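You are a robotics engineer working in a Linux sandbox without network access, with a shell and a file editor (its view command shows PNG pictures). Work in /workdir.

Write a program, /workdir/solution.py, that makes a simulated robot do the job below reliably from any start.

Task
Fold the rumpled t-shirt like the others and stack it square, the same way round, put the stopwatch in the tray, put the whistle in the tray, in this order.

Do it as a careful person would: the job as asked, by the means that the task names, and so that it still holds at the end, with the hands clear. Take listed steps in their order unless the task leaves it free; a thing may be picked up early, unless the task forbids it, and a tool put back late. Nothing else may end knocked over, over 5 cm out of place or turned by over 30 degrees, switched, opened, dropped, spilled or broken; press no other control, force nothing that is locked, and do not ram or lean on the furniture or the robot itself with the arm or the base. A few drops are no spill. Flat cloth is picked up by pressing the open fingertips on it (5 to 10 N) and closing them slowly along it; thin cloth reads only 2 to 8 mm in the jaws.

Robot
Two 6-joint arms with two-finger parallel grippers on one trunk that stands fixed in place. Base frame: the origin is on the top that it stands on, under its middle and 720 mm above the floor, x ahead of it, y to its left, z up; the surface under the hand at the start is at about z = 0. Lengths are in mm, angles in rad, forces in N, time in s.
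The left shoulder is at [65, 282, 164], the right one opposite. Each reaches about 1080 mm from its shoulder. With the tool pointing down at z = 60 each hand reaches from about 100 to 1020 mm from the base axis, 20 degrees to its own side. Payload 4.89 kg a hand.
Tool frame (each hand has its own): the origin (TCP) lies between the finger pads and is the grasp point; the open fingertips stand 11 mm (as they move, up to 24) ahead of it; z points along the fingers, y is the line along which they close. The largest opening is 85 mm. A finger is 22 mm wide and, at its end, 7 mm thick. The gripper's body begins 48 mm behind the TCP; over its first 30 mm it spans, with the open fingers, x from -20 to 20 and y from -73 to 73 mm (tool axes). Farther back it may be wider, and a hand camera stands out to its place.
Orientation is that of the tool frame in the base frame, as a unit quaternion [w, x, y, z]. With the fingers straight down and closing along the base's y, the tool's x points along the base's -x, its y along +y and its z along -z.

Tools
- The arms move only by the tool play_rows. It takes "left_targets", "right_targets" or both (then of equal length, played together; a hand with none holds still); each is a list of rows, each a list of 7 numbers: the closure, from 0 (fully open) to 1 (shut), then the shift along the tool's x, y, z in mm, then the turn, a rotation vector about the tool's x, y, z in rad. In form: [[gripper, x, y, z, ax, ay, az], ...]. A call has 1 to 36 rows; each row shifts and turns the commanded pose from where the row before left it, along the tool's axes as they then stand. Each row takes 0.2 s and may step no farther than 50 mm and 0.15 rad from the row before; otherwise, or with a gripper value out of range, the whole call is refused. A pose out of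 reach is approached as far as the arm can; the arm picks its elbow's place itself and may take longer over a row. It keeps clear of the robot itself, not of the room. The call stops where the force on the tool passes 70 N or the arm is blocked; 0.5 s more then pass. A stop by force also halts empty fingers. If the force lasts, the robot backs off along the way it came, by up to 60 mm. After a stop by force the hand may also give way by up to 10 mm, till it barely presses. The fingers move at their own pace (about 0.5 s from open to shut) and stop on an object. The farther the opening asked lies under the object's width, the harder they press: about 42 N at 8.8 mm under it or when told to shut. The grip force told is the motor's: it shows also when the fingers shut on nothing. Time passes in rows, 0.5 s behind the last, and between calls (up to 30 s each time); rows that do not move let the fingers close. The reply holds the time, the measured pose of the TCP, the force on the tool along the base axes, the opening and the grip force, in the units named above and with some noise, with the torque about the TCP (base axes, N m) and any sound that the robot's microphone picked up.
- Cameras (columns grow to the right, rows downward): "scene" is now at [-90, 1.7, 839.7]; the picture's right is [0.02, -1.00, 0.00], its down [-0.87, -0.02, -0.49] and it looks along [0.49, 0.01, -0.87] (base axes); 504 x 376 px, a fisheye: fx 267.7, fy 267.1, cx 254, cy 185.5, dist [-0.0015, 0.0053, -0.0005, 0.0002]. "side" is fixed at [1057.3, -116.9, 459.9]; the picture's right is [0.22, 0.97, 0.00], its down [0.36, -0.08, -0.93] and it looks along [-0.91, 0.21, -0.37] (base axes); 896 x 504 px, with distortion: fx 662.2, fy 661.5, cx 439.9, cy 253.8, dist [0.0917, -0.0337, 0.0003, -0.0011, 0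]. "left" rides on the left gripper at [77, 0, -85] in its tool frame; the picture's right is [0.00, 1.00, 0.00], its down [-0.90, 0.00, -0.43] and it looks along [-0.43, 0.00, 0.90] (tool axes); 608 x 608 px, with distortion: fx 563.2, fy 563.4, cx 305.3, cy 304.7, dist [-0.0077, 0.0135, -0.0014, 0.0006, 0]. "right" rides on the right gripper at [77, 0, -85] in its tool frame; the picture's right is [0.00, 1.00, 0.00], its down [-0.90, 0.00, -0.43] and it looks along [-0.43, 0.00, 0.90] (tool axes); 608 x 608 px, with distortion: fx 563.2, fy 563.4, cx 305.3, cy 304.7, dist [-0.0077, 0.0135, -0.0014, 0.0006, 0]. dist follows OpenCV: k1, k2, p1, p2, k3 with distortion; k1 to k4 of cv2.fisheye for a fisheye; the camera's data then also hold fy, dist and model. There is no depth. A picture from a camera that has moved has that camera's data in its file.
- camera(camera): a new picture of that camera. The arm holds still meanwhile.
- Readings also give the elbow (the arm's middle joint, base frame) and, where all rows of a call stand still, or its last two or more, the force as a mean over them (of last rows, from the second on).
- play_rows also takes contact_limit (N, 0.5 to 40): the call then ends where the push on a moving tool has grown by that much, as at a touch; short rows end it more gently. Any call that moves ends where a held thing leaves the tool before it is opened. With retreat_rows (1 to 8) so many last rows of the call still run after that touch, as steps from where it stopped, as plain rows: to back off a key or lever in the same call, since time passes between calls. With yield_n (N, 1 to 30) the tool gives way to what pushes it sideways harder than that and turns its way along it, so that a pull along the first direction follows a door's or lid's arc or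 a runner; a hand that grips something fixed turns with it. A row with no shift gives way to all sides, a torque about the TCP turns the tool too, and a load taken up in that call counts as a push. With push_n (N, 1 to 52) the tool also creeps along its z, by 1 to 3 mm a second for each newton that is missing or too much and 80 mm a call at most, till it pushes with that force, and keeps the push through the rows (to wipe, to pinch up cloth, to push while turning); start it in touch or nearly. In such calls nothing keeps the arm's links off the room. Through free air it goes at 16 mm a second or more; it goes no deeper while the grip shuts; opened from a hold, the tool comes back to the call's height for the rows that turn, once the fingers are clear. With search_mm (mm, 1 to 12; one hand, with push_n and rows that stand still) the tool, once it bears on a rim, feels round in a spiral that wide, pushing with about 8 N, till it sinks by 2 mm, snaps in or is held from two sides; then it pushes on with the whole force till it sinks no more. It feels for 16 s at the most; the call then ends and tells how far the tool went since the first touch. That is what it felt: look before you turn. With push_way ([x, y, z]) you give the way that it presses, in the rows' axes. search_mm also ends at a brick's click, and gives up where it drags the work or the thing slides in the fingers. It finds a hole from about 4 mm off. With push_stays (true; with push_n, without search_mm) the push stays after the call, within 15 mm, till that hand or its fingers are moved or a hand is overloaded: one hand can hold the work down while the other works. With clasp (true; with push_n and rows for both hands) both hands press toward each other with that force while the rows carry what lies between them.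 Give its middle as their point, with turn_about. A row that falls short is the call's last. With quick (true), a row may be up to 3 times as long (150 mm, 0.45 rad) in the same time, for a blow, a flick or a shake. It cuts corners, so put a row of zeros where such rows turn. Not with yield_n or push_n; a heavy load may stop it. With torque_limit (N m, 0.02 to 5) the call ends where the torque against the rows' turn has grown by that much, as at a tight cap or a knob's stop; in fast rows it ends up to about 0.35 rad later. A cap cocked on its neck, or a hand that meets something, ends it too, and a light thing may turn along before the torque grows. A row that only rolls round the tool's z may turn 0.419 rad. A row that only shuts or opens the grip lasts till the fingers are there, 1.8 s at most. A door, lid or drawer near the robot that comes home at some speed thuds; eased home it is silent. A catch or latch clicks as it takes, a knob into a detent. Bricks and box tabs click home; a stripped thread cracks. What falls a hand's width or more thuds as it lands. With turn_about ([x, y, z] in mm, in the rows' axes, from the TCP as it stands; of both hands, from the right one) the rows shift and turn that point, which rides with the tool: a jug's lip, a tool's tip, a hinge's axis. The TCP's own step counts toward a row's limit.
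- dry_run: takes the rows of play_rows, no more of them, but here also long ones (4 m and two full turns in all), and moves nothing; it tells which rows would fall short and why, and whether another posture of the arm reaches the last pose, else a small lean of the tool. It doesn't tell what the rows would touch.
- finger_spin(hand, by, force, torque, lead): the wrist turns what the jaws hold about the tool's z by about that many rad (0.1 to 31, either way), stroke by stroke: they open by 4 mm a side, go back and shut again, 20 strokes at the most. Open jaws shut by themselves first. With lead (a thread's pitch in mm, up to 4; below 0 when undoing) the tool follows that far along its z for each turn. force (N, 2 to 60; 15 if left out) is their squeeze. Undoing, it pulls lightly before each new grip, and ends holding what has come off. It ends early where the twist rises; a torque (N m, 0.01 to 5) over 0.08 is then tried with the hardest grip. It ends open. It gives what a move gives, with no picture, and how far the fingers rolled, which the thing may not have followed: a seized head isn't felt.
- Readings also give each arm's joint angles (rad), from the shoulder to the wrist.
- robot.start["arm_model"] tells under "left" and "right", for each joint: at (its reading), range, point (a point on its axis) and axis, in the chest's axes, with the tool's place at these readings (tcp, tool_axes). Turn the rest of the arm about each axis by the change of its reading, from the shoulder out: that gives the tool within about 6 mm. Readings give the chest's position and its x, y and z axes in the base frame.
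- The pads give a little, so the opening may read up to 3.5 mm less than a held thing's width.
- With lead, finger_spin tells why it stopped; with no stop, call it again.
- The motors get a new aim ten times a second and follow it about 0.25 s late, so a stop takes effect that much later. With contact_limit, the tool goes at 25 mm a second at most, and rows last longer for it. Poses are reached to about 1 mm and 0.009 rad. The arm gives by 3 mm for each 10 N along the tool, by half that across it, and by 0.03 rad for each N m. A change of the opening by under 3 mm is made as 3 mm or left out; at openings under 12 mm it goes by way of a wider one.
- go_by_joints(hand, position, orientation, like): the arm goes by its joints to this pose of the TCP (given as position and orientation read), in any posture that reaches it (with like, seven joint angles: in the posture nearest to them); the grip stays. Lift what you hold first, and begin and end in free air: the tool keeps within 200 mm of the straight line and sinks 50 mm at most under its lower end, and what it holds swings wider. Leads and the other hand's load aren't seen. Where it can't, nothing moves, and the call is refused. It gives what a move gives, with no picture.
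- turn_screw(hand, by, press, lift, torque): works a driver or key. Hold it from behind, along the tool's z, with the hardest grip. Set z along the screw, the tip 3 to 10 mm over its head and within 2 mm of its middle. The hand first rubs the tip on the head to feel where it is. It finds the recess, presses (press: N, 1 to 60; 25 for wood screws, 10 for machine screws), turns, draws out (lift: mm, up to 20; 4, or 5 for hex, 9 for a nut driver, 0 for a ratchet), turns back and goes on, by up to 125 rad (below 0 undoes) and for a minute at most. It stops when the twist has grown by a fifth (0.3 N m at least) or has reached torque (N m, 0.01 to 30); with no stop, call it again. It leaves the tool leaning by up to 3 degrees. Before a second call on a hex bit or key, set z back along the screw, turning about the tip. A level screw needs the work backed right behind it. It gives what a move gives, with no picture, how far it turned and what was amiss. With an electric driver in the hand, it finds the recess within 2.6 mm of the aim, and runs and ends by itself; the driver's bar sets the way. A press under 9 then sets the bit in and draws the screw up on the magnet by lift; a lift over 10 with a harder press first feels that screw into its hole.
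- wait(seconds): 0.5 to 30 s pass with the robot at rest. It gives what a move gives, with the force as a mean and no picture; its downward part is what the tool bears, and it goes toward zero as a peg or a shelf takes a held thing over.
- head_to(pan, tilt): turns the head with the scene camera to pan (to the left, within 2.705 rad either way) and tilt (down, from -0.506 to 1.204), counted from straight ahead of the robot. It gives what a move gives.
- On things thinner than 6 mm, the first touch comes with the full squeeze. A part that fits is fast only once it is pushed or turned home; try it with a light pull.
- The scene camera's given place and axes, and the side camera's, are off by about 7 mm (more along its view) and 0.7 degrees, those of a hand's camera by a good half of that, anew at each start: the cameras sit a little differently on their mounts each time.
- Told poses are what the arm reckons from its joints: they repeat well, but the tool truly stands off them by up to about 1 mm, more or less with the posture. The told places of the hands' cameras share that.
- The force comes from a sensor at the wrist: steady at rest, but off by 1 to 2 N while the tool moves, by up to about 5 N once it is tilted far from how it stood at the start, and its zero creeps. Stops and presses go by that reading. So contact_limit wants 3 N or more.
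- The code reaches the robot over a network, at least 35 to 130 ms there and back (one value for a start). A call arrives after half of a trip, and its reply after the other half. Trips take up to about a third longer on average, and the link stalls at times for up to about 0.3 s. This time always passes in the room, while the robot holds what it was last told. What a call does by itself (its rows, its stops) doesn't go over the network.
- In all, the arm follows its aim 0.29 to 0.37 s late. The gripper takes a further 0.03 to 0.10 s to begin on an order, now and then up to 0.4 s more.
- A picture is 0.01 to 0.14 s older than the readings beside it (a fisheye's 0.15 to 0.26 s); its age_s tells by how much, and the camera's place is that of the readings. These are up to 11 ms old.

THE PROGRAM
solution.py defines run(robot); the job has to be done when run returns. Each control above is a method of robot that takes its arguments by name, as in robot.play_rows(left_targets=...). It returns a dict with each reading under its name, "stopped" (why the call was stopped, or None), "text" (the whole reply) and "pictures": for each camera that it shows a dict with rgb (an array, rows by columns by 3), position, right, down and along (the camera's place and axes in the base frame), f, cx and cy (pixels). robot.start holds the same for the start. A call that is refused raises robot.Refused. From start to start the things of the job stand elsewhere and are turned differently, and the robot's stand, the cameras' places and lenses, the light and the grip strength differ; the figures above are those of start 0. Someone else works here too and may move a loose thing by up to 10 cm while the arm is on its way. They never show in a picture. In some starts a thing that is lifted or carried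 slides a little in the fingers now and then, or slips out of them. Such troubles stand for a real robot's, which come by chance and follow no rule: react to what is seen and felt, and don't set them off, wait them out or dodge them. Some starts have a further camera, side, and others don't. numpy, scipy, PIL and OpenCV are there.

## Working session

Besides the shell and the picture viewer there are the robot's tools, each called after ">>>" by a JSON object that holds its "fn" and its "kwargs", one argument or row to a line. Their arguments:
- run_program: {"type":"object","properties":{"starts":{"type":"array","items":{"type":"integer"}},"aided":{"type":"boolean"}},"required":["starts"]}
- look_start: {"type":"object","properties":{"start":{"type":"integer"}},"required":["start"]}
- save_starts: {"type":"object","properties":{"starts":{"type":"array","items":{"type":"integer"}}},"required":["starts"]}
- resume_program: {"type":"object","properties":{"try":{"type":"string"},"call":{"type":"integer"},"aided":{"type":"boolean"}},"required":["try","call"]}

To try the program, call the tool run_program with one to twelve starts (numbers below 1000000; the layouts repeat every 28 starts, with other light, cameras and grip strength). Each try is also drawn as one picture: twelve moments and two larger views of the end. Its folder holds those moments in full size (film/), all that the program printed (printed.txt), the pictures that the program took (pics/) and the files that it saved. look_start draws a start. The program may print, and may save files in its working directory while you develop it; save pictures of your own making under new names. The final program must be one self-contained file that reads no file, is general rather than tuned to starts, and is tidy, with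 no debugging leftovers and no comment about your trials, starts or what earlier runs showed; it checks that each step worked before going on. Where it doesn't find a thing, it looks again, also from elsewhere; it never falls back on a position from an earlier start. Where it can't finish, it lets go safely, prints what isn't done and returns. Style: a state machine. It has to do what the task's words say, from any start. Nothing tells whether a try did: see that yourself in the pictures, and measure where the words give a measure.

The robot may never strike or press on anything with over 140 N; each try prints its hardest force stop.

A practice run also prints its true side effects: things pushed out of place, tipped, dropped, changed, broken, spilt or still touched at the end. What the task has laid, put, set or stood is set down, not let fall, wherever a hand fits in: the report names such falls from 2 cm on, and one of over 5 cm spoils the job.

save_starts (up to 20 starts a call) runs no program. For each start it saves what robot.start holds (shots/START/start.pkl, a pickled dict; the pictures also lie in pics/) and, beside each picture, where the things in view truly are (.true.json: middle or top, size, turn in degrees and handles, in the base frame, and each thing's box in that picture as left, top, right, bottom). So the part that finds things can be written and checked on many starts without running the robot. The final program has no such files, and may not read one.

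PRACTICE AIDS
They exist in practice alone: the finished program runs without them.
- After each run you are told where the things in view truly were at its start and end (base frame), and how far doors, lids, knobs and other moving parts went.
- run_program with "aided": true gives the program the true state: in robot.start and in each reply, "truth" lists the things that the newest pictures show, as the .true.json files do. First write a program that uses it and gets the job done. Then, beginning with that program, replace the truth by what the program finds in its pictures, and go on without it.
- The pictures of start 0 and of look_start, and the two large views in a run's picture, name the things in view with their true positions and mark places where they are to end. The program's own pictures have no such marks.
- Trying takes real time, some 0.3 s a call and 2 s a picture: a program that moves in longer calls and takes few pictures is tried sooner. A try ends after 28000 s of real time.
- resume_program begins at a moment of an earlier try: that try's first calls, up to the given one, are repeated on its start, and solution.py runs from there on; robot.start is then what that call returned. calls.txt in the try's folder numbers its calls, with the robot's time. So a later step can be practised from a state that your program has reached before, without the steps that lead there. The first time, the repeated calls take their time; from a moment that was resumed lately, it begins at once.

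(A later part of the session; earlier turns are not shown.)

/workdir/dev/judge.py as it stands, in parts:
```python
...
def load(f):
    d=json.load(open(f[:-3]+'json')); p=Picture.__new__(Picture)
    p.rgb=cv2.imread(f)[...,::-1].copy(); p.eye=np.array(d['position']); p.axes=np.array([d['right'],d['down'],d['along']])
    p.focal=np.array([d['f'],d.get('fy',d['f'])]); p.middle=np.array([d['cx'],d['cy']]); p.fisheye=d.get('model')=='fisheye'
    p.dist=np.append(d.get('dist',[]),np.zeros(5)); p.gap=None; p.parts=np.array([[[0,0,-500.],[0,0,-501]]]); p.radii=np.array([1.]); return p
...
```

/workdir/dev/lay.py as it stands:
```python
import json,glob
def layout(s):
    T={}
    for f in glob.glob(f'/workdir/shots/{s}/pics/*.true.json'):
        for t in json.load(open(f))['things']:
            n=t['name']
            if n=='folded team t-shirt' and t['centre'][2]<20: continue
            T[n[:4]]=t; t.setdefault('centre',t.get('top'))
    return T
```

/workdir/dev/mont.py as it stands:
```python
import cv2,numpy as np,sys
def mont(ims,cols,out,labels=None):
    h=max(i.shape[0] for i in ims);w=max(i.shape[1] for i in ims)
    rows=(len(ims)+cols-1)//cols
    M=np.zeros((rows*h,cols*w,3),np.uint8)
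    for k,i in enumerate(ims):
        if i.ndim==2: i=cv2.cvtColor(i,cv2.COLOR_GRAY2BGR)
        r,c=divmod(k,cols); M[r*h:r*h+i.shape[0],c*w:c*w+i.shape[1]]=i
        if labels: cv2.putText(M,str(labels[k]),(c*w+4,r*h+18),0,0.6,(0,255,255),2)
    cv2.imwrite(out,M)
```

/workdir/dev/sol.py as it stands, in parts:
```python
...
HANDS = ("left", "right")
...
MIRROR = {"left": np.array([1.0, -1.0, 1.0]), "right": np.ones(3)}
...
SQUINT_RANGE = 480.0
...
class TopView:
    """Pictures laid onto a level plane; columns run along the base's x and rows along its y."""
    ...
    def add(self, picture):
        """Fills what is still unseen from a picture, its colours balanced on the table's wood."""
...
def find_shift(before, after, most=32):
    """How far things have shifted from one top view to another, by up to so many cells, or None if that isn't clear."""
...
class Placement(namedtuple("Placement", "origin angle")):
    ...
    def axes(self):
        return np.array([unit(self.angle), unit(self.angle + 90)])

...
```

```bash
cd /workdir && sed -n 1300,1740p solution.py
```

```text
    for bend, height in ((0, CARRY_HEIGHT), (40, CARRY_HEIGHT), (90, CARRY_HEIGHT), (30, PILE_TOP + 70)):
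        lifted = place + height * frame[:, 2] / frame[2, 2]
        places = np.linspace(lifted, at_height(goal, lifted[2]), len(shares))
        places += np.outer(4 * shares * (1 - shares), (bend, 0, 0))
        poses = [(place, frame), *zip(places, frames), (goal, frames[-1])]
        way = postures_at(move.hand, poses + [(place - LOOKS[0] * frame[:, 2], frame), (goal + 110 * UP, frames[-1])])
        gaps = np.minimum(way.gaps(idle), idle.gaps(way).T).min(0)
        cost = move.cost + bend / 100 + (height - TRAY_RIM) / 8 + crowding(gaps.max() - 5)
        cost += tightness(way, np.vstack([gripper_hull(move.grip.width), load]), boxes)[1:].max()
        cost += 500 * (np.abs(np.diff(way.joints[:len(poses), 5])).max() > 2.6)
        yield move._replace(cost=cost, poses=poses, idle=aims[np.argmax(np.minimum(gaps, 30))])

# ---------------------------------------------------------------- the job

GOALS = {"t-shirt": "neatly on its pile", "stopwatch": "in the tray", "whistle": "in the tray"}

# For each state: how often it may be entered, and the state that follows a setback in it.
STATES = {
    "calibrate": (1, "survey"),
    "survey": (3, "survey"),
    "inspect": (40, "inspect"),
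    "hang_out": (12, "inspect"),
    "spread": (16, "inspect"),
    "halve": (8, "inspect"),
    "stack": (7, "inspect"),
    "pat_down": (5, "check_stack"),
    "check_stack": (8, "check_stack"),
    "unstack": (3, "inspect"),
    "look_over": (16, "look_over"),
    "pick_up": (12, "look_over"),
    "set_down": (12, "look_over"),
}


class Job:
    """A state machine: each state does one step, checks it and names the state that follows."""

    def __init__(self, robot):
        self.arms = Arms(robot)
        self.senses = Senses(robot, self.arms)
        self.cloth = Cloth(self.arms)
        self.entered = Counter()
        self.done = set()
        self.side = self.table_side = self.lane = self.collar_way = None
        self.pile = self.shirt = self.halved = self.shirt_area = None
        self.spreads, self.trailed, self.folded, self.thin_pinches = [], False, False, 0
        self.tray = self.item = self.thing = self.obstacles = self.move = None
        self.last_seen, self.biases = {}, {item: Counter() for item in ITEMS}

    def run(self):
        state = "calibrate"
        while state != "done" and self.entered[state] < STATES[state][0]:
            self.entered[state] += 1
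            try:
                state = getattr(self, state)()
            except (Setback, ValueError, IndexError, cv2.error, self.arms.robot.Refused) as setback:
                print(f"Setback in {state}: {setback}")
                self.let_go()
                if isinstance(setback, Cramped):
                    self.withdraw()
                state = STATES[state][1]
        self.withdraw()
        for name, goal in GOALS.items():
            if name not in self.done:
                print(f"Not done: the {name} isn't {goal}")

    def withdraw(self):
        """Takes both hands to rest, together or else one after the other."""
        for hands in (HANDS, ["left"], ["right"], HANDS):
            with contextlib.suppress(Setback):
                self.arms.travel({hand: self.resting_aim(hand) for hand in hands}, alone=True)
                if hands == HANDS:
                    return

    def resting_aim(self, hand):
        """An arm whose shoulder hangs over the pile swings far out, to get it off the shirt."""
        over_pile = self.pile and norm((SHOULDER * MIRROR[hand])[:2] - self.pile.centre) < 300
        return self.arms.resting_aims(hand)[-1 if over_pile else 2]

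    def let_go(self):
        """Sets down whatever the hands hold, opens them and lifts them clear."""
        arms = self.arms
        shut = [hand for hand in HANDS if arms.aim[hand][2] == 0]
        for _ in range(3 if shut else 0):
            with contextlib.suppress(Setback):
                if self.item:
                    self.put_back(shut[0])
                else:
                    self.lower_cloth(shut)
                break
        for hand in HANDS:
            if arms.aim[hand][0][2] < TRAVEL_HEIGHT or hand in shut:
                gap, back = min(WIDE, arms.opening(hand) + 20), -arms.aim[hand][1][:, 2]
                with contextlib.suppress(Setback):
                    arms.move(*(arms.shifted([hand], distance * back, gap) for distance in (1, 2, 4, 100)))

    def put_back(self, hand):
        """Takes a small thing that is still in the hand back to where it lay."""
        arms, poses = self.arms, self.move.poses
        self.last_seen[self.item] = arms.aim[hand][0][:2]
        if arms.opening(hand) > 2:
            self.last_seen[self.item] = poses[0][0][:2]
            reached = np.argmin([norm(place - arms.aim[hand][0]) for place, _ in poses[:-1]])
            if reached:
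                arms.move(*({hand: pose} for pose in poses[reached:0:-1]), speed=30)
                arms.move({hand: poses[0]}, contact_limit=5.0)

    def lower_cloth(self, hands):
        """Brings cloth that hangs from a hand down over the lane."""
        arms = self.arms
        holding = [hand for hand in hands if arms.opening(hand) > 0.8 and arms.aim[hand][0][2] > 90]
        if holding:
            places = np.array([arms.aim[hand][0] for hand in hands])
            shift = at_height(self.lane_point(0.5) - places.mean(0)[:2], 0)
            self.shirt_area = rectangle(self.lane_point(0.5), 0, 450, 560)
            arms.move(*(arms.shifted(hands, shift + rise * UP) for rise in (60, 70 - places[:, 2].min())), speed=36)
            for hand in holding:
                arms.move(arms.shifted([hand], (65 - arms.aim[hand][0][2]) * UP))

    # -------- finding the shirt

    def calibrate(self):
        """Measures how the hands' cameras sit on their mounts."""
        self.senses.measure_squints()
        return "survey"

    def survey(self):
        """Finds the pile and the heap, and picks a free lane of the table beside the pile to work in."""
        self.pile = self.senses.locate("pile", find_pile, 300, 30)
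        middle = next(self.senses.sightings(self.loose_cloth, 15, None, 1), None)
        if middle is None:
            raise Setback("the shirt wasn't found")
        self.side = 1 if middle[1] > self.pile.centre[1] else -1
        self.arms.rest(3)
        top = self.senses.overview()
        self.table_side = find_table_side(top.pictures[0], self.side) or max(500, self.side * middle[1] + 450)
        Postures.wall = self.side, self.table_side + 85
        things = [self.pile] + [finder(top) for finder in (find_tray, find_stopwatch, find_whistle)]
        points = np.vstack([thing.outline for thing in things if thing and self.side * (thing.centre - middle)[1] < 0])
        needed = self.side * points[:, 1] + np.where(points[:, 0] > LANE_START + 30, 300, 265)
        out = needed[points[:, 0] > LANE_START - 65].max(initial=min(190, self.table_side - 430))
        self.lane = self.side * min(out, self.table_side - 290)
        self.collar_way = 180 if abs(wrap(self.pile.angle)) < 90 else 0
        self.shirt_area = rectangle(middle, 0, 320, 320)
        return "inspect"

    def lane_point(self, share, aside=0.0):
        """A point in the lane, from its near end (0) to its far end (1), so far away from the pile."""
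        far = self.senses.table_edge - (70 if self.senses.adjoined else 25)
        return np.array([LANE_START + share * (far - LANE_START), self.lane + self.side * aside])

    def laying(self, ahead, depth, span, margin=0.0):
        """A laying in the lane that keeps off any adjoining table."""
        if ahead == 0:
            # In a short lane it begins nearer to the middle, to keep the cloth off the arm's base.
            end = self.lane_point(1) - (margin, 0)
            ahead = self.side * np.clip((depth + 185 - end[0]) / 6, 0, 7) * (margin == 0)
        elif ahead == 180:
            beyond = self.lane_point(1)[0] + (20 if self.senses.adjoined else 95)
            end = np.array([min(LANE_START + margin, beyond - depth - 20), self.lane])
        else:
            end = self.lane_point(0.5) + (depth / 2 - 10) * unit(ahead)
        return Laying(end + (0, self.side * margin), ahead, depth, span)

    def loose_cloth(self, top):
        off_pile = top.distance_to(top.inside(self.pile.outline)) > 14
        blobs = top.blobs(morph(top.blue() & off_pile, cv2.MORPH_OPEN, 5 / top.step), 6000)
        return next((blob for blob in blobs if self.is_on_table(blob.points.mean(0))), None)

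    def is_on_table(self, point):
        return point[0] < self.senses.table_edge and (self.table_side is None or self.side * point[1] < self.table_side)

    def look_at_shirt(self, z=7):
        """The shirt as it lies off the pile, or None."""
        elsewhere = (rectangle(place, 0, 450, 450) for place in self.senses.sightings(self.loose_cloth, z, None, 1))
        for area in itertools.chain([self.shirt_area], elsewhere):
            top = self.senses.view(area, z)
            blob = self.loose_cloth(top)
            if blob:
                break
        else:
            return None
        for _ in range(2):
            hidden = blob.cut_off()
            if len(hidden) * top.step < 25:
                break
            self.senses.view(rectangle((hidden.min(0) + hidden.max(0)) / 2, 0, *(np.ptp(hidden, axis=0) + 200)), z, top)
            blob = self.loose_cloth(top) or blob
        self.shirt_area = rectangle(blob.centre, blob.angle, blob.length + 30, blob.width + 30)
        return Shirt(blob)

    def inspect(self):
        """Looks at how far the shirt has come and picks the next step."""
        self.shirt = shirt = self.look_at_shirt()
        if shirt is None:
            return "check_stack" if self.entered["stack"] else "survey"
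        self.halved = shirt.as_halved(leeway=3 * (self.entered["halve"] - 1))
        if self.halved:
            return "stack"
        turned = abs(wrap(shirt.placement.angle + 180 - self.collar_way))
        if shirt.lies_open(leeway=np.clip(self.entered["spread"] - 1, 0, 2)) and turned < 115:
            return "halve"
        if self.folded or len(self.spreads) > 3:
            return "hang_out"
        if shirt.blob.area < 0.36 * SHIRT_AREA or shirt.match < (0.22 if shirt.logo else 0.5):
            return "hang_out"
        return "spread"

    def clear_of_pile(self, point):
        """The point, or the nearest one on the shirt where the fingers won't land on the pile."""
        points = np.vstack([point, self.shirt.blob.points[::3]])
        clear = points[cKDTree(self.pile.points[::3]).query(points)[0] > 38]
        return clear[np.argmin(norm(clear - point))] if len(clear) else point

    # -------- opening it out

    def hang_out(self):
        """Opens the heap out, beginning with the corner that sticks out farthest."""
        blob = self.shirt.blob
        middle = blob.points.mean(0)
        hull = blob.outline[cv2.convexHull(blob.outline.astype(np.float32), returnPoints=False)[:, 0]]
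        tips = [self.clear_of_pile(blob.tip(point, unit(heading(point - middle)))) for point in hull]
        tips.sort(key=lambda tip: self.side * tip[1] if self.trailed else -norm(tip - middle))
        return self.open_out(tips, 0, (*middle, 260))

    def unstack(self):
        """Takes a badly stacked shirt off the pile, to fold it anew."""
        corners = rectangle(self.pile.centre, self.pile.angle, 160, 150)[::2]
        tips = sorted(corners, key=lambda tip: norm(tip - self.lane_point(0)))
        return self.open_out(tips, PILE_TOP + 6, (*(tips[0] + self.lane_point(0)) / 2, 520))

    def open_out(self, tips, z, lifted):
        """Hangs the shirt by the first tip in reach, takes its lowest corner too, and lays it down between the two."""
        cloth, side = self.cloth, self.side
        self.spreads, self.trailed, self.folded, self.thin_pinches = [], False, False, 0
        first, room = "left" if side > 0 else "right", self.table_side - 90 - side * self.lane
        trail = [Station([(*self.lane_point(0.5, min(aside, room)), height)], twist) for aside, height, twist
                 in ((-215, 680, 70), (-215, 600, 70), (-95, 555, 70), (85, 440, 70), (235, 280, 35), (325, 170, 0))]
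        for tip in tips:
            across = wrap(heading(tip - lifted[:2]) + 90, 180)
            stations = [Station([(*tip, z)], across, 0, UPRIGHT), Station([lifted], across * 0.6)]
            way = cloth.plan(stations + trail, {0: (first,)})
            if way.spare > 5:
                break
        cloth.pinch(way, stations[0], 56)
        cloth.carry(way.poses[1:3], speed=48, sway=2)
        cloth.carry(way.poses[3:])

        held = trail[-1].tips[0]
        trailing = rectangle(self.lane_point(0.5, -100), 0, 240, 300)
        tail = self.loose_cloth(self.senses.view(trailing, 8, hands=[OTHER[first]]))
        tip = tail and self.clear_of_pile(tail.tip(self.lane_point(0.5, -215), np.array([0, -side]), 300))
        if tail is None or norm(tip - held[:2]) < 245:
            self.trailed, self.shirt_area = True, rectangle(self.lane_point(0.5, 150), 0, 300, 480)
            self.arms.move(self.arms.shifted([first], (0, -30 * side, -150)), speed=30)
            raise Setback("the shirt didn't hang by a corner")
        ahead, span = 180 - self.collar_way, min(430, norm(at_height(tip, 0) - held) + 20)
        laying, order = self.laying(ahead, 330, span, margin=38), -side if ahead else side
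        if ahead == 0 and not self.senses.adjoined:
            # In a lane that is far out, the shirt is laid askew so that both arms have room at its top edge.
            skew = np.clip((side * self.lane - 220) / 8, 0, 15)
            laying = laying._replace(end=laying.end + (2.4 * skew, 0), ahead=side * skew)
        stations = [Station([held, (*tip, 0)][::order], ahead, 0, UPRIGHT),
                    pair(self.lane_point(0.5, 38), 270, ahead, span), pair(laying.start, 390, laying.ahead, span)]
        holding = {int(order < 0): (first, (way.grips[0][1] + bool(ahead)) % 2)}
        way = cloth.plan(stations + laying._replace(span=520).lowering(), holding)
        cloth.pinch(way, stations[0], 50, only=OTHER[first])
        cloth.carry(way.poses[1:len(stations)])
        return self.lay(way, cloth.stretch(way, laying, 550))

    def lay(self, way, laying):
        middle = laying.end - unit(laying.ahead) * (laying.depth / 2 - 10)
        self.shirt_area = rectangle(middle, laying.ahead, laying.depth + 70, max(laying.span, 490) + 70)
        self.cloth.lay(way, laying)
        return "inspect"

    def spread(self):
        """Hangs the shirt by the two corners of its clearest edge and lays it out, chest up."""
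        cloth, options = self.cloth, []
        for edge in sorted(self.shirt.edges(), key=lambda edge: edge.doubt):
            points = [self.clear_of_pile(point) for point in edge.points]
            aheads = (180, 0) if edge.collar is None else ((self.collar_way + edge.collar) % 360, 90, -90)
            repeated = (45 if self.spreads[-1:] == [edge.name] else 5) * self.spreads.count(edge.name)
            for ahead in aheads:
                doubt = edge.doubt + 10 * (ahead != aheads[0]) + repeated
                if abs(wrap(ahead - edge.toward)) < 125 and all(option[0] > doubt for option in options):
                    laying = self.laying(ahead, edge.depth, np.clip(norm(points[0] - points[1]), 200, 420))
                    stations = lifting(points, edge.toward, laying.start, edge.depth + 40, ahead, laying.span)
                    way = cloth.plan(stations + laying.lowering())
                    options.append((doubt + way.cost + 100 * (way.spare < -5), edge.name, way, stations, laying))
        options = [option for option in options if option[2].spare > -20]
        if not options:
            return "hang_out"
        _, name, way, stations, laying = min(options, key=lambda option: option[0])
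        self.spreads.append(name)
        cloth.pinch(way, stations[0], 42)
        cloth.carry(way.poses[1:len(stations)])
        return self.lay(way, cloth.stretch(way, laying, 440))

    # -------- folding it

    def halve(self):
        """Hangs the shirt by the line across its middle and lays it down with the lower half underneath."""
        cloth, shirt, ahead = self.cloth, self.shirt, 180 - self.collar_way
        points = [shirt.waist(side) for side in (1, -1)]
        end = self.lane_point(0.45) + PILE_LENGTH / 2 * unit(ahead)
        laying = Laying(end, ahead, WAIST + 8, norm(points[0] - points[1]) + 12, -30)
        stations = lifting(points, shirt.placement.angle, laying.start, WAIST + 45, ahead, laying.span)
        way = cloth.plan(stations + laying.lowering())
        cloth.pinch(way, stations[0], 32)
        self.folded = True
        cloth.carry(way.poses[1:len(stations)])
        return self.lay(way, laying)

    def stack(self):
        """Hangs the halved shirt by one fold line and lays it to and fro on the pile, both sides underneath."""
        self.pile = self.senses.locate("pile", find_pile, 300, 30, self.pile.centre)
        cloth, options = self.cloth, [self.stacking(side) for side in (1, -1)]
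        way, stations = min(zip(map(cloth.plan, options), options), key=lambda option: option[0].cost)
        cloth.pinch(way, stations[0], 42)
        at_collar, _ = way.grips[np.argmin(self.halved.placement.pattern(stations[0].tips[:, :2])[:, 0])]
        if self.arms.opening(at_collar) < 3.5 and self.thin_pinches < 2:
            self.thin_pinches += 1
            raise Setback("a hand has only the upper layer in it")
        cloth.carry(way.poses[1:6])
        cloth.carry(way.poses[6:9], speed=28, sway=3)
        cloth.carry(way.poses[9:-2], speed=28, sway=2)
        cloth.release(way)
        return "pat_down"

    def stacking(self, side):
        """The stations for stacking the shirt by the fold line on this side."""
        flat, top, fold = self.halved
        # The pinch at the collar's end must take the hem that lies underneath as well.
        upper = np.clip(50 + 1.5 * (fold - 255), 48, 70) + 12 * self.thin_pinches
        middle, span = (upper + fold - 22) / 2, fold - 22 - upper
        pile = Placement.putting(((top + fold) / 2 + 4 - middle, 0), self.pile.centre, self.pile.angle)
        centre, start, ahead = flat.world((middle, side * SIDE_FOLD)), flat.angle + 90 * side, pile.angle + 90 * side
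        raised, over = flat.world((middle, -side * 50)), pile.world((0, side * 65))
        before = np.array([max(over[0], LANE_START + 90), over[1]])
        stations = [pair(centre, 0, start, span, 0, UPRIGHT), pair((centre + raised) / 2, 130, start, span, 0, 0.3)]
        stations += [pair(place, z, start + wrap(ahead - start) * turned, span + 4, 0, 0.3) for place, z, turned
                     in ((raised, 350, 0), ((raised + before) / 2, 430, 0.6), (before, 430, 1), (over, 425, 1))]
        course = ((65, 345, 0, 0.3), (-25, 262, 0, 0.3), (-118, 231, 0, 0.5), (-114, 206, 0, 0.5),
                  (-11, 102, -15, 1), (64, 34, -30, 2), (90, 16, -30, 4))
        return and_off(stations + [pair(pile.world((0, side * across)), PILE_TOP + z, ahead, span + 4, *tilt)
                                   for across, z, *tilt in course])

    def pat_down(self):
        """Flattens the two corners where the folds cross."""
        frame = Placement.of(self.pile)
        for corner in frame.world([(90, -80), (90, 80)]):
            self.cloth.pat(Station([(*corner, PILE_TOP + 6)], frame.angle, 0, UPRIGHT))
        return "check_stack"

    def check_stack(self):
        """Looks at the pile from above; a shirt that isn't neat is folded anew."""
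        frame = Placement.of(self.pile)
        top = self.senses.view(rectangle(frame.origin, frame.angle, 360, 340), PILE_TOP + 18)
        if is_neat_stack(top, frame):
            self.done.add("t-shirt")
        elif self.entered["unstack"] < 2:
            return "unstack"
        return "look_over"

    # -------- the small things

    def look_over(self):
        """Looks into the tray, and finds the first thing that isn't in it yet."""
        self.tray = self.senses.locate("tray", find_tray, 210, TRAY_RIM, self.tray and self.tray.centre, -self.side)
        frame = Placement.of(self.tray)
        floor = self.tray.top.at_level(TRAY_FLOOR + 14)
        floor.seen &= floor.inside(rectangle(frame.origin, frame.angle, TRAY_LENGTH, TRAY_WIDTH))
        self.obstacles = [Box(Placement.of(self.pile), PILE_LENGTH + 6, PILE_WIDTH + 6, PILE_TOP + 32)]
        for item in ITEMS:
            self.item, hint = item, self.last_seen.get(item)
            self.done.discard(item.name)
            thing = (item.finder(floor)
                     or self.senses.locate(item.name, item.finder, 130, item.height / 2, hint, -self.side))
            if (np.abs(frame.pattern(thing.outline)) > (TRAY_LENGTH / 2 + 3, TRAY_WIDTH / 2 + 3)).any():
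                self.thing = thing
                return "pick_up"
            self.done.add(item.name)
            self.obstacles.append(Box(Placement.of(thing), thing.length, thing.width, TRAY_FLOOR + 20))
        return "done"

    def pick_up(self):
        """Comes down over the thing, looking again on the way, and grips it."""
        arms, item = self.arms, self.item
        self.move = move = plan_move(arms, item, self.thing, self.tray, self.obstacles, self.biases[item])
        hand, frame = move.hand, move.poses[0][1]
        place, gap = move.poses[0][0], move.grip.gap
        self.biases[item].update({move.manner: 6, move.grip: 2})
        for distance in LOOKS:
            arms.travel({hand: (place - distance * frame[:, 2], frame, WIDE), OTHER[hand]: move.idle})
            top = TopView(self.thing.centre - 170, self.thing.centre + 170, 1.0, item.height / 2)
            seen = item.finder(top.add(self.senses.picture(hand)))
            self.last_seen[item] = (seen or self.thing).centre
            if (seen is None or norm(seen.centre - self.thing.centre) > 14
                    or abs(wrap(seen.angle - self.thing.angle, 180)) > 20):
                raise Setback(f"the {item.name} is no longer where it was")
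            place = move.poses[0][0] + at_height(seen.centre - self.thing.centre, 0)
        arms.move({hand: (place - 38 * frame[:, 2], frame, gap)}, {hand: (place - 30 * frame[:, 2], frame, gap)})
        if arms.move({hand: (place, frame, gap)}, contact_limit=6.0) and norm(arms.aim[hand][0] - place) > 5:
            raise Setback(f"the fingers met something above the {item.name}")
        arms.move(arms.shifted([hand], gap=move.grip.width + 6), arms.shifted([hand], gap=0))
        self.check_grip()
        return "set_down"

    def check_grip(self):
        if not self.move.grip.least < self.arms.opening(self.move.hand) < self.move.grip.width + 1.7:
            raise Setback(f"the {self.item.name} isn't well in the hand")

    def set_down(self):
        """Carries the thing low to the tray, lowers it till it bears on the floor, and lets go."""
        arms, hand = self.arms, self.move.hand
        _, *way, (place, frame) = self.move.poses
        arms.carry([{hand: pose} for pose in way], speed=30, sway=2)
        self.check_grip()
        top = TopView(self.tray.centre - 170, self.tray.centre + 170, 1.0, TRAY_RIM).add(self.senses.picture(hand))
        if tray_mismatch(top, self.tray) > 0.12 * self.entered["set_down"]:
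            raise Setback("the tray is no longer where it was")
        touched = arms.move({hand: (place - 3 * UP, frame)}, contact_limit=4.0)
        if arms.aim[hand][0][2] > place[2] + 16:
            raise Setback(f"the {self.item.name} met something above the tray's floor")
        gap = min(WIDE, arms.opening(hand) + 13)
        arms.move(arms.shifted([hand], 0.8 * UP * touched), arms.shifted([hand], 0.8 * UP * touched, gap),
                  *(arms.shifted([hand], z * UP, gap) for z in (4, 20, 110)))
        self.last_seen[self.item] = place[:2]
        return "look_over"


def run(robot):
    Job(robot).run()
```

>>> {"fn": "run_program", "kwargs": {
  "starts": [1012,1013,1014,1015,1016,1017,1018,1019,1020,1021,1022,1024]
}}

```text
start 1012: the program ran to its end; ended at 260 s after 119 calls; force stops 0; side effects: none; picture: runs/049_start1012/film.png
truly, at the start (base frame, mm): rumpled team t-shirt middle [399.0, -212.0, 26.0], its own corners (two of the hem, then the upper outer ends) [[441.0, -169.0, 6.0], [435.0, -222.0, 2.0], [377.0, -185.0, 1.0], [458.0, -345.0, 7.0]], the middle of its top edge [378.0, -263.0, 2.0], 20% lying open; stopwatch middle [76.0, -72.0, 10.0], turned -165.0 degrees; match tray top [197.0, 176.0, 4.0], turned -1.0 degrees; whistle middle [231.0, 317.0, 9.0], turned 79.0 degrees; folded team t-shirt middle [475.0, 177.0, 31.0], turned 106.0 degrees; folded team t-shirt middle [465.0, 164.0, 10.0], turned 104.0 degrees
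truly, at the end (base frame, mm): rumpled team t-shirt middle [487.0, 180.0, 53.0], its own corners (two of the hem, then the upper outer ends) [[388.0, 112.0, 43.0], [387.0, 159.0, 43.0], [484.0, 139.0, 42.0], [452.0, 189.0, 62.0]], the middle of its top edge [367.0, 150.0, 44.0], 28% lying open; stopwatch middle [238.0, 175.0, 14.0], turned -91.0 degrees; match tray top [197.0, 176.0, 4.0], turned -1.0 degrees; whistle middle [171.0, 185.0, 13.0], turned 65.0 degrees; folded team t-shirt middle [475.0, 177.0, 31.0], turned 106.0 degrees; folded team t-shirt middle [465.0, 164.0, 10.0], turned 104.0 degrees; tray middle [197.0, 176.0, 15.0], turned -1.0 degrees

start 1013: the program ran to its end; ended at 275 s after 119 calls; force stops 0; side effects: none; picture: runs/049_start1013/film.png
truly, at the start (base frame, mm): rumpled team t-shirt middle [355.0, -300.0, 26.0], its own corners (two of the hem, then the upper outer ends) [[404.0, -267.0, 6.0], [388.0, -318.0, 2.0], [339.0, -269.0, 1.0], [385.0, -443.0, 7.0]], the middle of its top edge [323.0, -346.0, 2.0], 20% lying open; stopwatch middle [248.0, 47.0, 10.0], turned 105.0 degrees; match tray top [208.0, 265.0, 4.0], turned 180.0 degrees; whistle middle [189.0, 383.0, 9.0], turned 165.0 degrees; folded team t-shirt middle [527.0, 107.0, 31.0], turned 88.0 degrees; folded team t-shirt middle [518.0, 106.0, 10.0], turned 85.0 degrees
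truly, at the end (base frame, mm): rumpled team t-shirt middle [537.0, 109.0, 52.0], its own corners (two of the hem, then the upper outer ends) [[430.0, 78.0, 43.0], [420.0, 161.0, 43.0], [518.0, 99.0, 49.0], [514.0, 150.0, 42.0]], the middle of its top edge [416.0, 113.0, 47.0], 29% lying open; stopwatch middle [238.0, 265.0, 14.0], turned 91.0 degrees; match tray top [208.0, 265.0, 4.0], turned 180.0 degrees; whistle middle [167.0, 266.0, 13.0], turned 175.0 degrees; folded team t-shirt middle [527.0, 107.0, 31.0], turned 88.0 degrees; folded team t-shirt middle [518.0, 106.0, 10.0], turned 85.0 degrees; tray middle [208.0, 265.0, 15.0], turned 180.0 degrees

start 1014: the program ran to its end; ended at 260 s after 111 calls; force stops 0; side effects: none; picture: runs/049_start1014/film.png
truly, at the start (base frame, mm): rumpled team t-shirt middle [350.0, -267.0, 26.0], its own corners (two of the hem, then the upper outer ends) [[396.0, -229.0, 6.0], [385.0, -281.0, 2.0], [331.0, -237.0, 1.0], [393.0, -406.0, 7.0]], the middle of its top edge [323.0, -315.0, 2.0], 21% lying open; stopwatch middle [160.0, 57.0, 10.0], turned -1.0 degrees; match tray top [204.0, 227.0, 4.0], turned 25.0 degrees; whistle middle [344.0, 397.0, 9.0], turned 75.0 degrees; folded team t-shirt middle [480.0, 126.0, 31.0], turned 112.0 degrees; folded team t-shirt middle [472.0, 115.0, 10.0], turned 109.0 degrees
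truly, at the end (base frame, mm): rumpled team t-shirt middle [491.0, 131.0, 52.0], its own corners (two of the hem, then the upper outer ends) [[398.0, 81.0, 43.0], [349.0, 139.0, 43.0], [492.0, 128.0, 59.0], [444.0, 162.0, 42.0]], the middle of its top edge [382.0, 83.0, 48.0], 29% lying open; stopwatch middle [231.0, 237.0, 14.0], turned 115.0 degrees; match tray top [204.0, 227.0, 4.0], turned 25.0 degrees; whistle middle [170.0, 209.0, 13.0], turned 88.0 degrees; folded team t-shirt middle [480.0, 126.0, 31.0], turned 112.0 degrees; folded team t-shirt middle [472.0, 115.0, 10.0], turned 109.0 degrees; tray middle [204.0, 227.0, 15.0], turned 25.0 degrees

start 1015: the program ran to its end; ended at 256 s after 119 calls; force stops 0; side effects: none; picture: runs/049_start1015/film.png
truly, at the start (base frame, mm): rumpled team t-shirt middle [389.0, 18.0, 26.0], its own corners (two of the hem, then the upper outer ends) [[432.0, 59.0, 6.0], [424.0, 6.0, 2.0], [368.0, 46.0, 1.0], [442.0, -118.0, 7.0]], the middle of its top edge [365.0, -32.0, 2.0], 21% lying open; stopwatch middle [235.0, 397.0, 10.0], turned -121.0 degrees; match tray top [226.0, 622.0, 4.0], turned 19.0 degrees; whistle middle [480.0, 640.0, 9.0], turned 28.0 degrees; tray middle [226.0, 622.0, 15.0], turned 19.0 degrees; folded team t-shirt middle [495.0, 384.0, 31.0], turned 67.0 degrees
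truly, at the end (base frame, mm): rumpled team t-shirt middle [498.0, 384.0, 52.0], its own corners (two of the hem, then the upper outer ends) [[370.0, 385.0, 51.0], [406.0, 443.0, 43.0], [451.0, 361.0, 42.0], [498.0, 426.0, 51.0]], the middle of its top edge [385.0, 432.0, 45.0], 29% lying open; stopwatch middle [255.0, 631.0, 14.0], turned -71.0 degrees; match tray top [226.0, 622.0, 4.0], turned 19.0 degrees; whistle middle [183.0, 614.0, 13.0], turned -77.0 degrees; folded team t-shirt middle [495.0, 384.0, 31.0], turned 67.0 degrees; folded team t-shirt middle [485.0, 380.0, 10.0], turned 64.0 degrees

start 1016: the program ran to its end; ended at 247 s after 118 calls; force stops 0; side effects: none; picture: runs/049_start1016/film.png
truly, at the start (base frame, mm): rumpled team t-shirt middle [429.0, -142.0, 26.0], its own corners (two of the hem, then the upper outer ends) [[482.0, -115.0, 6.0], [459.0, -164.0, 2.0], [416.0, -110.0, 1.0], [441.0, -288.0, 7.0]], the middle of its top edge [392.0, -184.0, 2.0], 20% lying open; stopwatch middle [207.0, 412.0, 10.0], turned -94.0 degrees; match tray top [220.0, 114.0, 4.0], turned 24.0 degrees; whistle middle [359.0, 460.0, 9.0], turned -14.0 degrees; folded team t-shirt middle [524.0, 279.0, 31.0], turned 96.0 degrees; folded team t-shirt middle [511.0, 270.0, 10.0], turned 94.0 degrees; tray middle [220.0, 114.0, 15.0], turned 24.0 degrees
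truly, at the end (base frame, mm): rumpled team t-shirt middle [532.0, 284.0, 52.0], its own corners (two of the hem, then the upper outer ends) [[419.0, 228.0, 43.0], [425.0, 293.0, 43.0], [511.0, 249.0, 42.0], [501.0, 319.0, 53.0]], the middle of its top edge [410.0, 269.0, 46.0], 29% lying open; stopwatch middle [197.0, 102.0, 14.0], turned -65.0 degrees; match tray top [220.0, 114.0, 4.0], turned 24.0 degrees; whistle middle [263.0, 111.0, 13.0], turned 0.0 degrees; folded team t-shirt middle [524.0, 279.0, 31.0], turned 96.0 degrees; folded team t-shirt middle [511.0, 270.0, 10.0], turned 94.0 degrees; tray middle [220.0, 114.0, 15.0], turned 24.0 degrees

start 1017: the program ran to its end; ended at 275 s after 120 calls; force stops 0; side effects: none; picture: runs/049_start1017/film.png
truly, at the start (base frame, mm): rumpled team t-shirt middle [301.0, -282.0, 26.0], its own corners (two of the hem, then the upper outer ends) [[353.0, -252.0, 6.0], [333.0, -302.0, 2.0], [287.0, -250.0, 1.0], [321.0, -426.0, 7.0]], the middle of its top edge [266.0, -325.0, 2.0], 21% lying open; stopwatch middle [194.0, 0.0, 10.0], turned 68.0 degrees; match tray top [202.0, 258.0, 4.0], turned -33.0 degrees; whistle middle [346.0, 315.0, 9.0], turned -71.0 degrees; folded team t-shirt middle [495.0, 110.0, 31.0], turned 76.0 degrees; folded team t-shirt middle [485.0, 112.0, 10.0], turned 74.0 degrees
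truly, at the end (base frame, mm): rumpled team t-shirt middle [502.0, 108.0, 52.0], its own corners (two of the hem, then the upper outer ends) [[383.0, 91.0, 43.0], [398.0, 150.0, 43.0], [458.0, 78.0, 42.0], [505.0, 131.0, 52.0]], the middle of its top edge [383.0, 132.0, 47.0], 28% lying open; stopwatch middle [224.0, 245.0, 14.0], turned 58.0 degrees; match tray top [202.0, 258.0, 4.0], turned -33.0 degrees; whistle middle [164.0, 271.0, 13.0], turned -103.0 degrees; folded team t-shirt middle [495.0, 110.0, 31.0], turned 77.0 degrees; folded team t-shirt middle [485.0, 112.0, 10.0], turned 74.0 degrees; tray middle [202.0, 258.0, 15.0], turned -33.0 degrees

start 1018: the program ran to its end; ended at 255 s after 113 calls; force stops 0; side effects: none; picture: runs/049_start1018/film.png
truly, at the start (base frame, mm): rumpled team t-shirt middle [419.0, -228.0, 26.0], its own corners (two of the hem, then the upper outer ends) [[478.0, -227.0, 6.0], [436.0, -261.0, 2.0], [422.0, -193.0, 1.0], [366.0, -364.0, 7.0]], the middle of its top edge [367.0, -249.0, 2.0], 21% lying open; stopwatch middle [257.0, 65.0, 10.0], turned 87.0 degrees; match tray top [202.0, 201.0, 4.0], turned -110.0 degrees; whistle middle [220.0, 346.0, 9.0], turned 116.0 degrees; folded team t-shirt middle [512.0, 127.0, 31.0], turned 100.0 degrees; folded team t-shirt middle [500.0, 115.0, 10.0], turned 97.0 degrees
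truly, at the end (base frame, mm): rumpled team t-shirt middle [522.0, 128.0, 53.0], its own corners (two of the hem, then the upper outer ends) [[415.0, 85.0, 43.0], [410.0, 138.0, 43.0], [514.0, 105.0, 42.0], [497.0, 164.0, 53.0]], the middle of its top edge [404.0, 110.0, 47.0], 29% lying open; stopwatch middle [191.0, 167.0, 14.0], turned 161.0 degrees; match tray top [202.0, 201.0, 4.0], turned -110.0 degrees; whistle middle [223.0, 230.0, 13.0], turned 136.0 degrees; folded team t-shirt middle [512.0, 127.0, 31.0], turned 100.0 degrees; folded team t-shirt middle [500.0, 115.0, 10.0], turned 97.0 degrees; tray middle [202.0, 201.0, 15.0], turned -110.0 degrees

start 1019: the program ran to its end; ended at 258 s after 114 calls; force stops 0; side effects: none; picture: runs/049_start1019/film.png
truly, at the start (base frame, mm): rumpled team t-shirt middle [362.0, -281.0, 26.0], its own corners (two of the hem, then the upper outer ends) [[410.0, -246.0, 6.0], [395.0, -298.0, 2.0], [344.0, -251.0, 1.0], [396.0, -423.0, 7.0]], the middle of its top edge [331.0, -328.0, 2.0], 20% lying open; stopwatch middle [165.0, -34.0, 10.0], turned 137.0 degrees; match tray top [245.0, 335.0, 4.0], turned 80.0 degrees; whistle middle [430.0, 388.0, 9.0], turned -72.0 degrees; folded team t-shirt middle [489.0, 143.0, 31.0], turned 90.0 degrees; folded team t-shirt middle [480.0, 140.0, 10.0], turned 87.0 degrees; tray middle [245.0, 335.0, 15.0], turned 80.0 degrees
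truly, at the end (base frame, mm): rumpled team t-shirt middle [501.0, 144.0, 52.0], its own corners (two of the hem, then the upper outer ends) [[383.0, 101.0, 43.0], [398.0, 157.0, 43.0], [475.0, 106.0, 42.0], [488.0, 143.0, 61.0]], the middle of its top edge [378.0, 143.0, 46.0], 29% lying open; stopwatch middle [239.0, 305.0, 14.0], turned -10.0 degrees; match tray top [245.0, 335.0, 4.0], turned 80.0 degrees; whistle middle [256.0, 368.0, 13.0], turned -60.0 degrees; folded team t-shirt middle [489.0, 143.0, 31.0], turned 90.0 degrees; folded team t-shirt middle [480.0, 140.0, 10.0], turned 87.0 degrees; tray middle [245.0, 335.0, 15.0], turned 80.0 degrees

start 1020: the program ran to its end; ended at 251 s after 115 calls; force stops 0; side effects: none; picture: runs/049_start1020/film.png
truly, at the start (base frame, mm): rumpled team t-shirt middle [354.0, -302.0, 26.0], its own corners (two of the hem, then the upper outer ends) [[409.0, -279.0, 6.0], [383.0, -326.0, 2.0], [345.0, -269.0, 1.0], [355.0, -448.0, 7.0]], the middle of its top edge [314.0, -340.0, 2.0], 20% lying open; stopwatch middle [235.0, -83.0, 10.0], turned 60.0 degrees; match tray top [235.0, 335.0, 4.0], turned 76.0 degrees; whistle middle [399.0, 381.0, 9.0], turned 39.0 degrees; folded team t-shirt middle [504.0, 125.0, 31.0], turned 98.0 degrees; folded team t-shirt middle [492.0, 114.0, 10.0], turned 96.0 degrees
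truly, at the end (base frame, mm): rumpled team t-shirt middle [513.0, 129.0, 53.0], its own corners (two of the hem, then the upper outer ends) [[404.0, 81.0, 43.0], [399.0, 147.0, 43.0], [500.0, 100.0, 54.0], [494.0, 159.0, 42.0]], the middle of its top edge [393.0, 105.0, 46.0], 29% lying open; stopwatch middle [225.0, 303.0, 14.0], turned 165.0 degrees; match tray top [235.0, 335.0, 4.0], turned 76.0 degrees; whistle middle [247.0, 365.0, 13.0], turned -67.0 degrees; folded team t-shirt middle [504.0, 125.0, 31.0], turned 98.0 degrees; folded team t-shirt middle [492.0, 114.0, 10.0], turned 96.0 degrees; tray middle [235.0, 335.0, 15.0], turned 76.0 degrees

start 1021: the program ran to its end; ended at 253 s after 114 calls; force stops 0; side effects: none; picture: runs/049_start1021/film.png
truly, at the start (base frame, mm): rumpled team t-shirt middle [430.0, -219.0, 26.0], its own corners (two of the hem, then the upper outer ends) [[479.0, -185.0, 6.0], [463.0, -237.0, 2.0], [413.0, -189.0, 1.0], [462.0, -362.0, 7.0]], the middle of its top edge [398.0, -265.0, 2.0], 21% lying open; stopwatch middle [128.0, -9.0, 10.0], turned -58.0 degrees; match tray top [246.0, 240.0, 4.0], turned 88.0 degrees; whistle middle [383.0, 364.0, 9.0], turned -33.0 degrees; folded team t-shirt middle [498.0, 119.0, 31.0], turned 112.0 degrees; folded team t-shirt middle [489.0, 108.0, 10.0], turned 109.0 degrees
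truly, at the end (base frame, mm): rumpled team t-shirt middle [510.0, 122.0, 51.0], its own corners (two of the hem, then the upper outer ends) [[422.0, 49.0, 43.0], [385.0, 119.0, 43.0], [503.0, 105.0, 54.0], [464.0, 144.0, 42.0]], the middle of its top edge [396.0, 75.0, 48.0], 30% lying open; stopwatch middle [247.0, 210.0, 14.0], turned -2.0 degrees; match tray top [246.0, 240.0, 4.0], turned 88.0 degrees; whistle middle [253.0, 274.0, 13.0], turned -55.0 degrees; folded team t-shirt middle [498.0, 119.0, 31.0], turned 112.0 degrees; folded team t-shirt middle [489.0, 108.0, 10.0], turned 109.0 degrees; tray middle [246.0, 240.0, 15.0], turned 88.0 degrees

start 1022: the program ran to its end; ended at 245 s after 111 calls; force stops 0; side effects: none; picture: runs/049_start1022/film.png
truly, at the start (base frame, mm): rumpled team t-shirt middle [393.0, -116.0, 26.0], its own corners (two of the hem, then the upper outer ends) [[449.0, -95.0, 6.0], [420.0, -141.0, 2.0], [384.0, -82.0, 1.0], [388.0, -262.0, 7.0]], the middle of its top edge [351.0, -152.0, 2.0], 20% lying open; stopwatch middle [244.0, 98.0, 10.0], turned -45.0 degrees; match tray top [201.0, 235.0, 4.0], turned -4.0 degrees; whistle middle [476.0, 542.0, 9.0], turned 97.0 degrees; folded team t-shirt middle [482.0, 175.0, 31.0], turned 89.0 degrees; folded team t-shirt middle [473.0, 173.0, 10.0], turned 86.0 degrees; tray middle [201.0, 235.0, 15.0], turned -4.0 degrees
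truly, at the end (base frame, mm): rumpled team t-shirt middle [496.0, 176.0, 51.0], its own corners (two of the hem, then the upper outer ends) [[376.0, 133.0, 43.0], [397.0, 182.0, 43.0], [475.0, 137.0, 42.0], [466.0, 199.0, 52.0]], the middle of its top edge [370.0, 183.0, 45.0], 29% lying open; stopwatch middle [232.0, 233.0, 14.0], turned -94.0 degrees; match tray top [201.0, 235.0, 4.0], turned -4.0 degrees; whistle middle [160.0, 235.0, 13.0], turned 79.0 degrees; folded team t-shirt middle [482.0, 175.0, 31.0], turned 89.0 degrees; folded team t-shirt middle [473.0, 173.0, 10.0], turned 86.0 degrees; tray middle [201.0, 235.0, 15.0], turned -4.0 degrees

start 1024: the program ran to its end; ended at 322 s after 132 calls; force stops 0; side effects: none; picture: runs/049_start1024/film.png
truly, at the start (base frame, mm): rumpled team t-shirt middle [279.0, 211.0, 26.0], its own corners (two of the hem, then the upper outer ends) [[221.0, 196.0, 6.0], [255.0, 239.0, 2.0], [284.0, 176.0, 1.0], [300.0, 355.0, 7.0]], the middle of its top edge [325.0, 242.0, 2.0], 20% lying open; stopwatch middle [384.0, -50.0, 10.0], turned 116.0 degrees; match tray top [369.0, -330.0, 4.0], turned 172.0 degrees; whistle middle [419.0, -178.0, 9.0], turned -115.0 degrees; leaflet middle [777.0, 100.0, 133.0], turned 90.0 degrees; tray middle [369.0, -330.0, 15.0], turned 172.0 degrees
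truly, at the end (base frame, mm): rumpled team t-shirt middle [68.0, -202.0, 52.0], its own corners (two of the hem, then the upper outer ends) [[187.0, -137.0, 52.0], [166.0, -205.0, 43.0], [93.0, -165.0, 42.0], [93.0, -235.0, 52.0]], the middle of its top edge [191.0, -195.0, 46.0], 29% lying open; stopwatch middle [397.0, -332.0, 14.0], turned 82.0 degrees; match tray top [369.0, -330.0, 4.0], turned 172.0 degrees; whistle middle [326.0, -321.0, 13.0], turned -103.0 degrees; leaflet middle [777.0, 100.0, 133.0], turned 90.0 degrees; tray middle [369.0, -330.0, 15.0], turned 172.0 degrees
Setback in pick_up: the fingers met something above the stopwatch
```

```bash
cd /workdir && cp -r src src_049 && cat dev/judge.py && ls runs/049_start1012 runs/049_start1012/pics | head -90
```

```text
"""judge.py RUN[,RUN] [starts]: final stacks of final-build runs"""
import sys,glob,re,os,json; sys.path.insert(0,'/workdir/dev')
from sol import *
from lay import layout
from mont import mont
def load(f):
    d=json.load(open(f[:-3]+'json')); p=Picture.__new__(Picture)
    p.rgb=cv2.imread(f)[...,::-1].copy(); p.eye=np.array(d['position']); p.axes=np.array([d['right'],d['down'],d['along']])
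    p.focal=np.array([d['f'],d.get('fy',d['f'])]); p.middle=np.array([d['cx'],d['cy']]); p.fisheye=d.get('model')=='fisheye'
    p.dist=np.append(d.get('dist',[]),np.zeros(5)); p.gap=None; p.parts=np.array([[[0,0,-500.],[0,0,-501]]]); p.radii=np.array([1.]); return p
def hit(f,z=45):
    d=json.load(open(f[:-3]+'json')); e,a=np.array(d['position']),np.array(d['along']); return (e+a*(z-e[2])/a[2])[:2],e[2]
def img(top): return np.ascontiguousarray(np.clip(top.rgb[...,::-1]*1.3,0,255).astype(np.uint8))
def runs(spec,starts=None):
    ds=sorted(sum([glob.glob(f'/workdir/runs/{r}*') for r in spec.split(',')],[]),key=lambda x:(x[:17],int(x.split('start')[1])))
    return [d for d in ds if not starts or d.split('start')[1] in starts.split(',')]
def hands(d): return [f for f in sorted(glob.glob(d+'/pics/*.png')) if ('left' in f or 'right' in f) and '/000_' not in f]
if __name__=='__main__':
    ims=[]
    for d in runs(*sys.argv[1:3]):
        s=int(d.split('start')[1]); L=layout(s%28); H=hands(d)
        pile=None
        for f in H[:6]:
            c,_=hit(f); b=find_pile(TopView(c-300,c+300,2.0,30).add(load(f)))
            if b and not len(b.cut_off()): pile=b; break
        fr=Placement(pile.centre,pile.angle) if pile else None
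        if fr is None:
            c,_=hit(H[0]); fr=Placement.of(find_pile(TopView(c-300,c+300,2.0,30).add(load(H[0]))))
        cand=[f for f in H if norm(hit(f,59)[0]-fr.origin)<22 and hit(f)[1]>330]
        f=cand[-1]
        top=TopView((-170,-170),(170,170),1.0,0); top.grid=at_height(fr.world(top.grid[...,:2]),57); top.add(load(f))
        im=img(top); cv2.rectangle(im,(170-122,170-107),(170+122,170+107),(0,255,0)); im=np.ascontiguousarray(im.transpose(1,0,2))
        t2=TopView(fr.origin-250,fr.origin+250,1.0,57).add(load(f)); b=next(b for b in t2.blobs(t2.blue(),30000)); o=fr.pattern(b.outline); lg=find_logo(b)
        print(s,'L',s%28,'min',o.min(0).round(),'max',o.max(0).round(),'size',np.ptp(o,axis=0).round(),'logo',lg and (fr.pattern(lg.centre).round(),round(wrap(lg.angle-fr.angle))),'fill',round(b.fill,2),'crease',round(float(b.creases()),3),'|',open(d+'/printed.txt').read().replace('\n','; ')[:200],'| t',open(d+'/calls.txt').read().split('\n')[-2].split()[1])
        cv2.putText(im,f'{s} L{s%28} '+os.path.basename(f)[:-4],(3,13),0,0.45,(0,255,255),1); ims.append(im)
    mont(ims,4,'/workdir/v/a.png')
runs/049_start1012:
calls.txt
film
film.png
pics
printed.txt
solution.py

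runs/049_start1012/pics:
000_left.json
000_left.png
000_right.json
000_right.png
000_scene.json
000_scene.png
000_side.json
000_side.png
002_left.json
002_left.png
003_right.json
003_right.png
006_left.json
006_left.png
007_right.json
007_right.png
009_scene.json
009_scene.png
011_scene.json
011_scene.png
013_left.json
013_left.png
016_left.json
016_left.png
018_left.json
018_left.png
019_scene.json
019_scene.png
021_scene.json
021_scene.png
023_right.json
023_right.png
034_left.json
034_left.png
054_right.json
054_right.png
069_right.json
069_right.png
072_right.json
072_right.png
084_right.json
084_right.png
086_left.json
086_left.png
106_left.json
106_left.png
107_scene.json
107_scene.png
109_left.json
109_left.png
110_scene.json
110_scene.png
112_right.json
112_right.png
114_right.json
114_right.png
116_right.json
116_right.png
122_right.json
122_right.png
127_left.json
127_left.png
128_scene.json
128_scene.png
130_left.json
130_left.png
132_left.json
132_left.png
134_left.json
134_left.png
140_left.json
140_left.png
145_left.json
145_left.png
```

```bash
cd /workdir && python3 - <<'E'
s=open('dev/judge.py').read()
s=s.replace("def load(f):\n","SQ={}\ndef load(f):\n")
s=s.replace("p.radii=np.array([1.]); return p","""p.radii=np.array([1.])
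    q=SQ.get((os.path.dirname(f),f.split('_')[-1][:-4]),np.zeros(2)); p.eye=p.eye+q/2@p.axes[:2]; p.middle=p.middle-q/2*p.focal/SQUINT_RANGE
    return p
def calibrate(H):
    for hand in HANDS:
        fs=[f for f in H[:4] if hand in f.split('/')[-1]]; eye=np.array([420.0,-270.0])*MIRROR[hand][:2]
        a,b=[TopView(eye-140,eye+140,1.0,0).add(load(f)) for f in fs]; sh=find_shift(a,b)
        if sh is not None: SQ[os.path.dirname(fs[0]),hand]=a.pictures[0].axes[:2,:2]@sh/2""")
s=s.replace("        pile=None\n","        calibrate(H); H=H[4:]; pile=None\n")
open('dev/judge.py','w').write(s)
E
python3 dev/judge.py 049
```

```text
1012 L 4 min [-121. -109.] max [130. 107.] size [252. 217.] logo (array([21.,  2.]), 1) fill 0.92 crease 0.002 |  | t 260.0
1013 L 5 min [-128. -108.] max [128. 116.] size [256. 224.] logo (array([19.,  3.]), 1) fill 0.92 crease 0.001 |  | t 274.8
1014 L 6 min [-123. -108.] max [130. 108.] size [253. 216.] logo (array([ 25., -12.]), -3) fill 0.94 crease 0.016 |  | t 260.2
1015 L 7 min [-137. -109.] max [123. 110.] size [260. 219.] logo (array([12.,  2.]), 1) fill 0.9 crease 0.002 |  | t 256.3
1016 L 8 min [-131. -107.] max [127. 114.] size [258. 221.] logo (array([15.,  2.]), -1) fill 0.91 crease 0.004 |  | t 246.5
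1017 L 9 min [-130. -109.] max [128. 107.] size [258. 216.] logo (array([14.,  3.]), 3) fill 0.89 crease 0.002 |  | t 274.8
1018 L 10 min [-124. -109.] max [123. 105.] size [247. 214.] logo (array([16., -4.]), -2) fill 0.94 crease 0.0 |  | t 255.2
1019 L 11 min [-126. -108.] max [131. 107.] size [257. 215.] logo (array([18.,  5.]), 0) fill 0.92 crease 0.002 |  | t 258.0
1020 L 12 min [-124. -106.] max [127. 109.] size [251. 216.] logo (array([17., -7.]), 0) fill 0.93 crease 0.001 |  | t 250.5
1021 L 13 min [-126. -116.] max [131. 111.] size [257. 227.] logo (array([20., -7.]), -1) fill 0.92 crease 0.009 |  | t 253.0
1022 L 14 min [-128. -110.] max [131. 108.] size [259. 218.] logo (array([17.,  3.]), -3) fill 0.92 crease 0.004 |  | t 244.6
1024 L 16 min [-125. -109.] max [130. 118.] size [256. 227.] logo (array([17.,  6.]), 10) fill 0.83 crease 0.017 | Setback in pick_up: the fingers met something above the stopwatch;  | t 322.2
```

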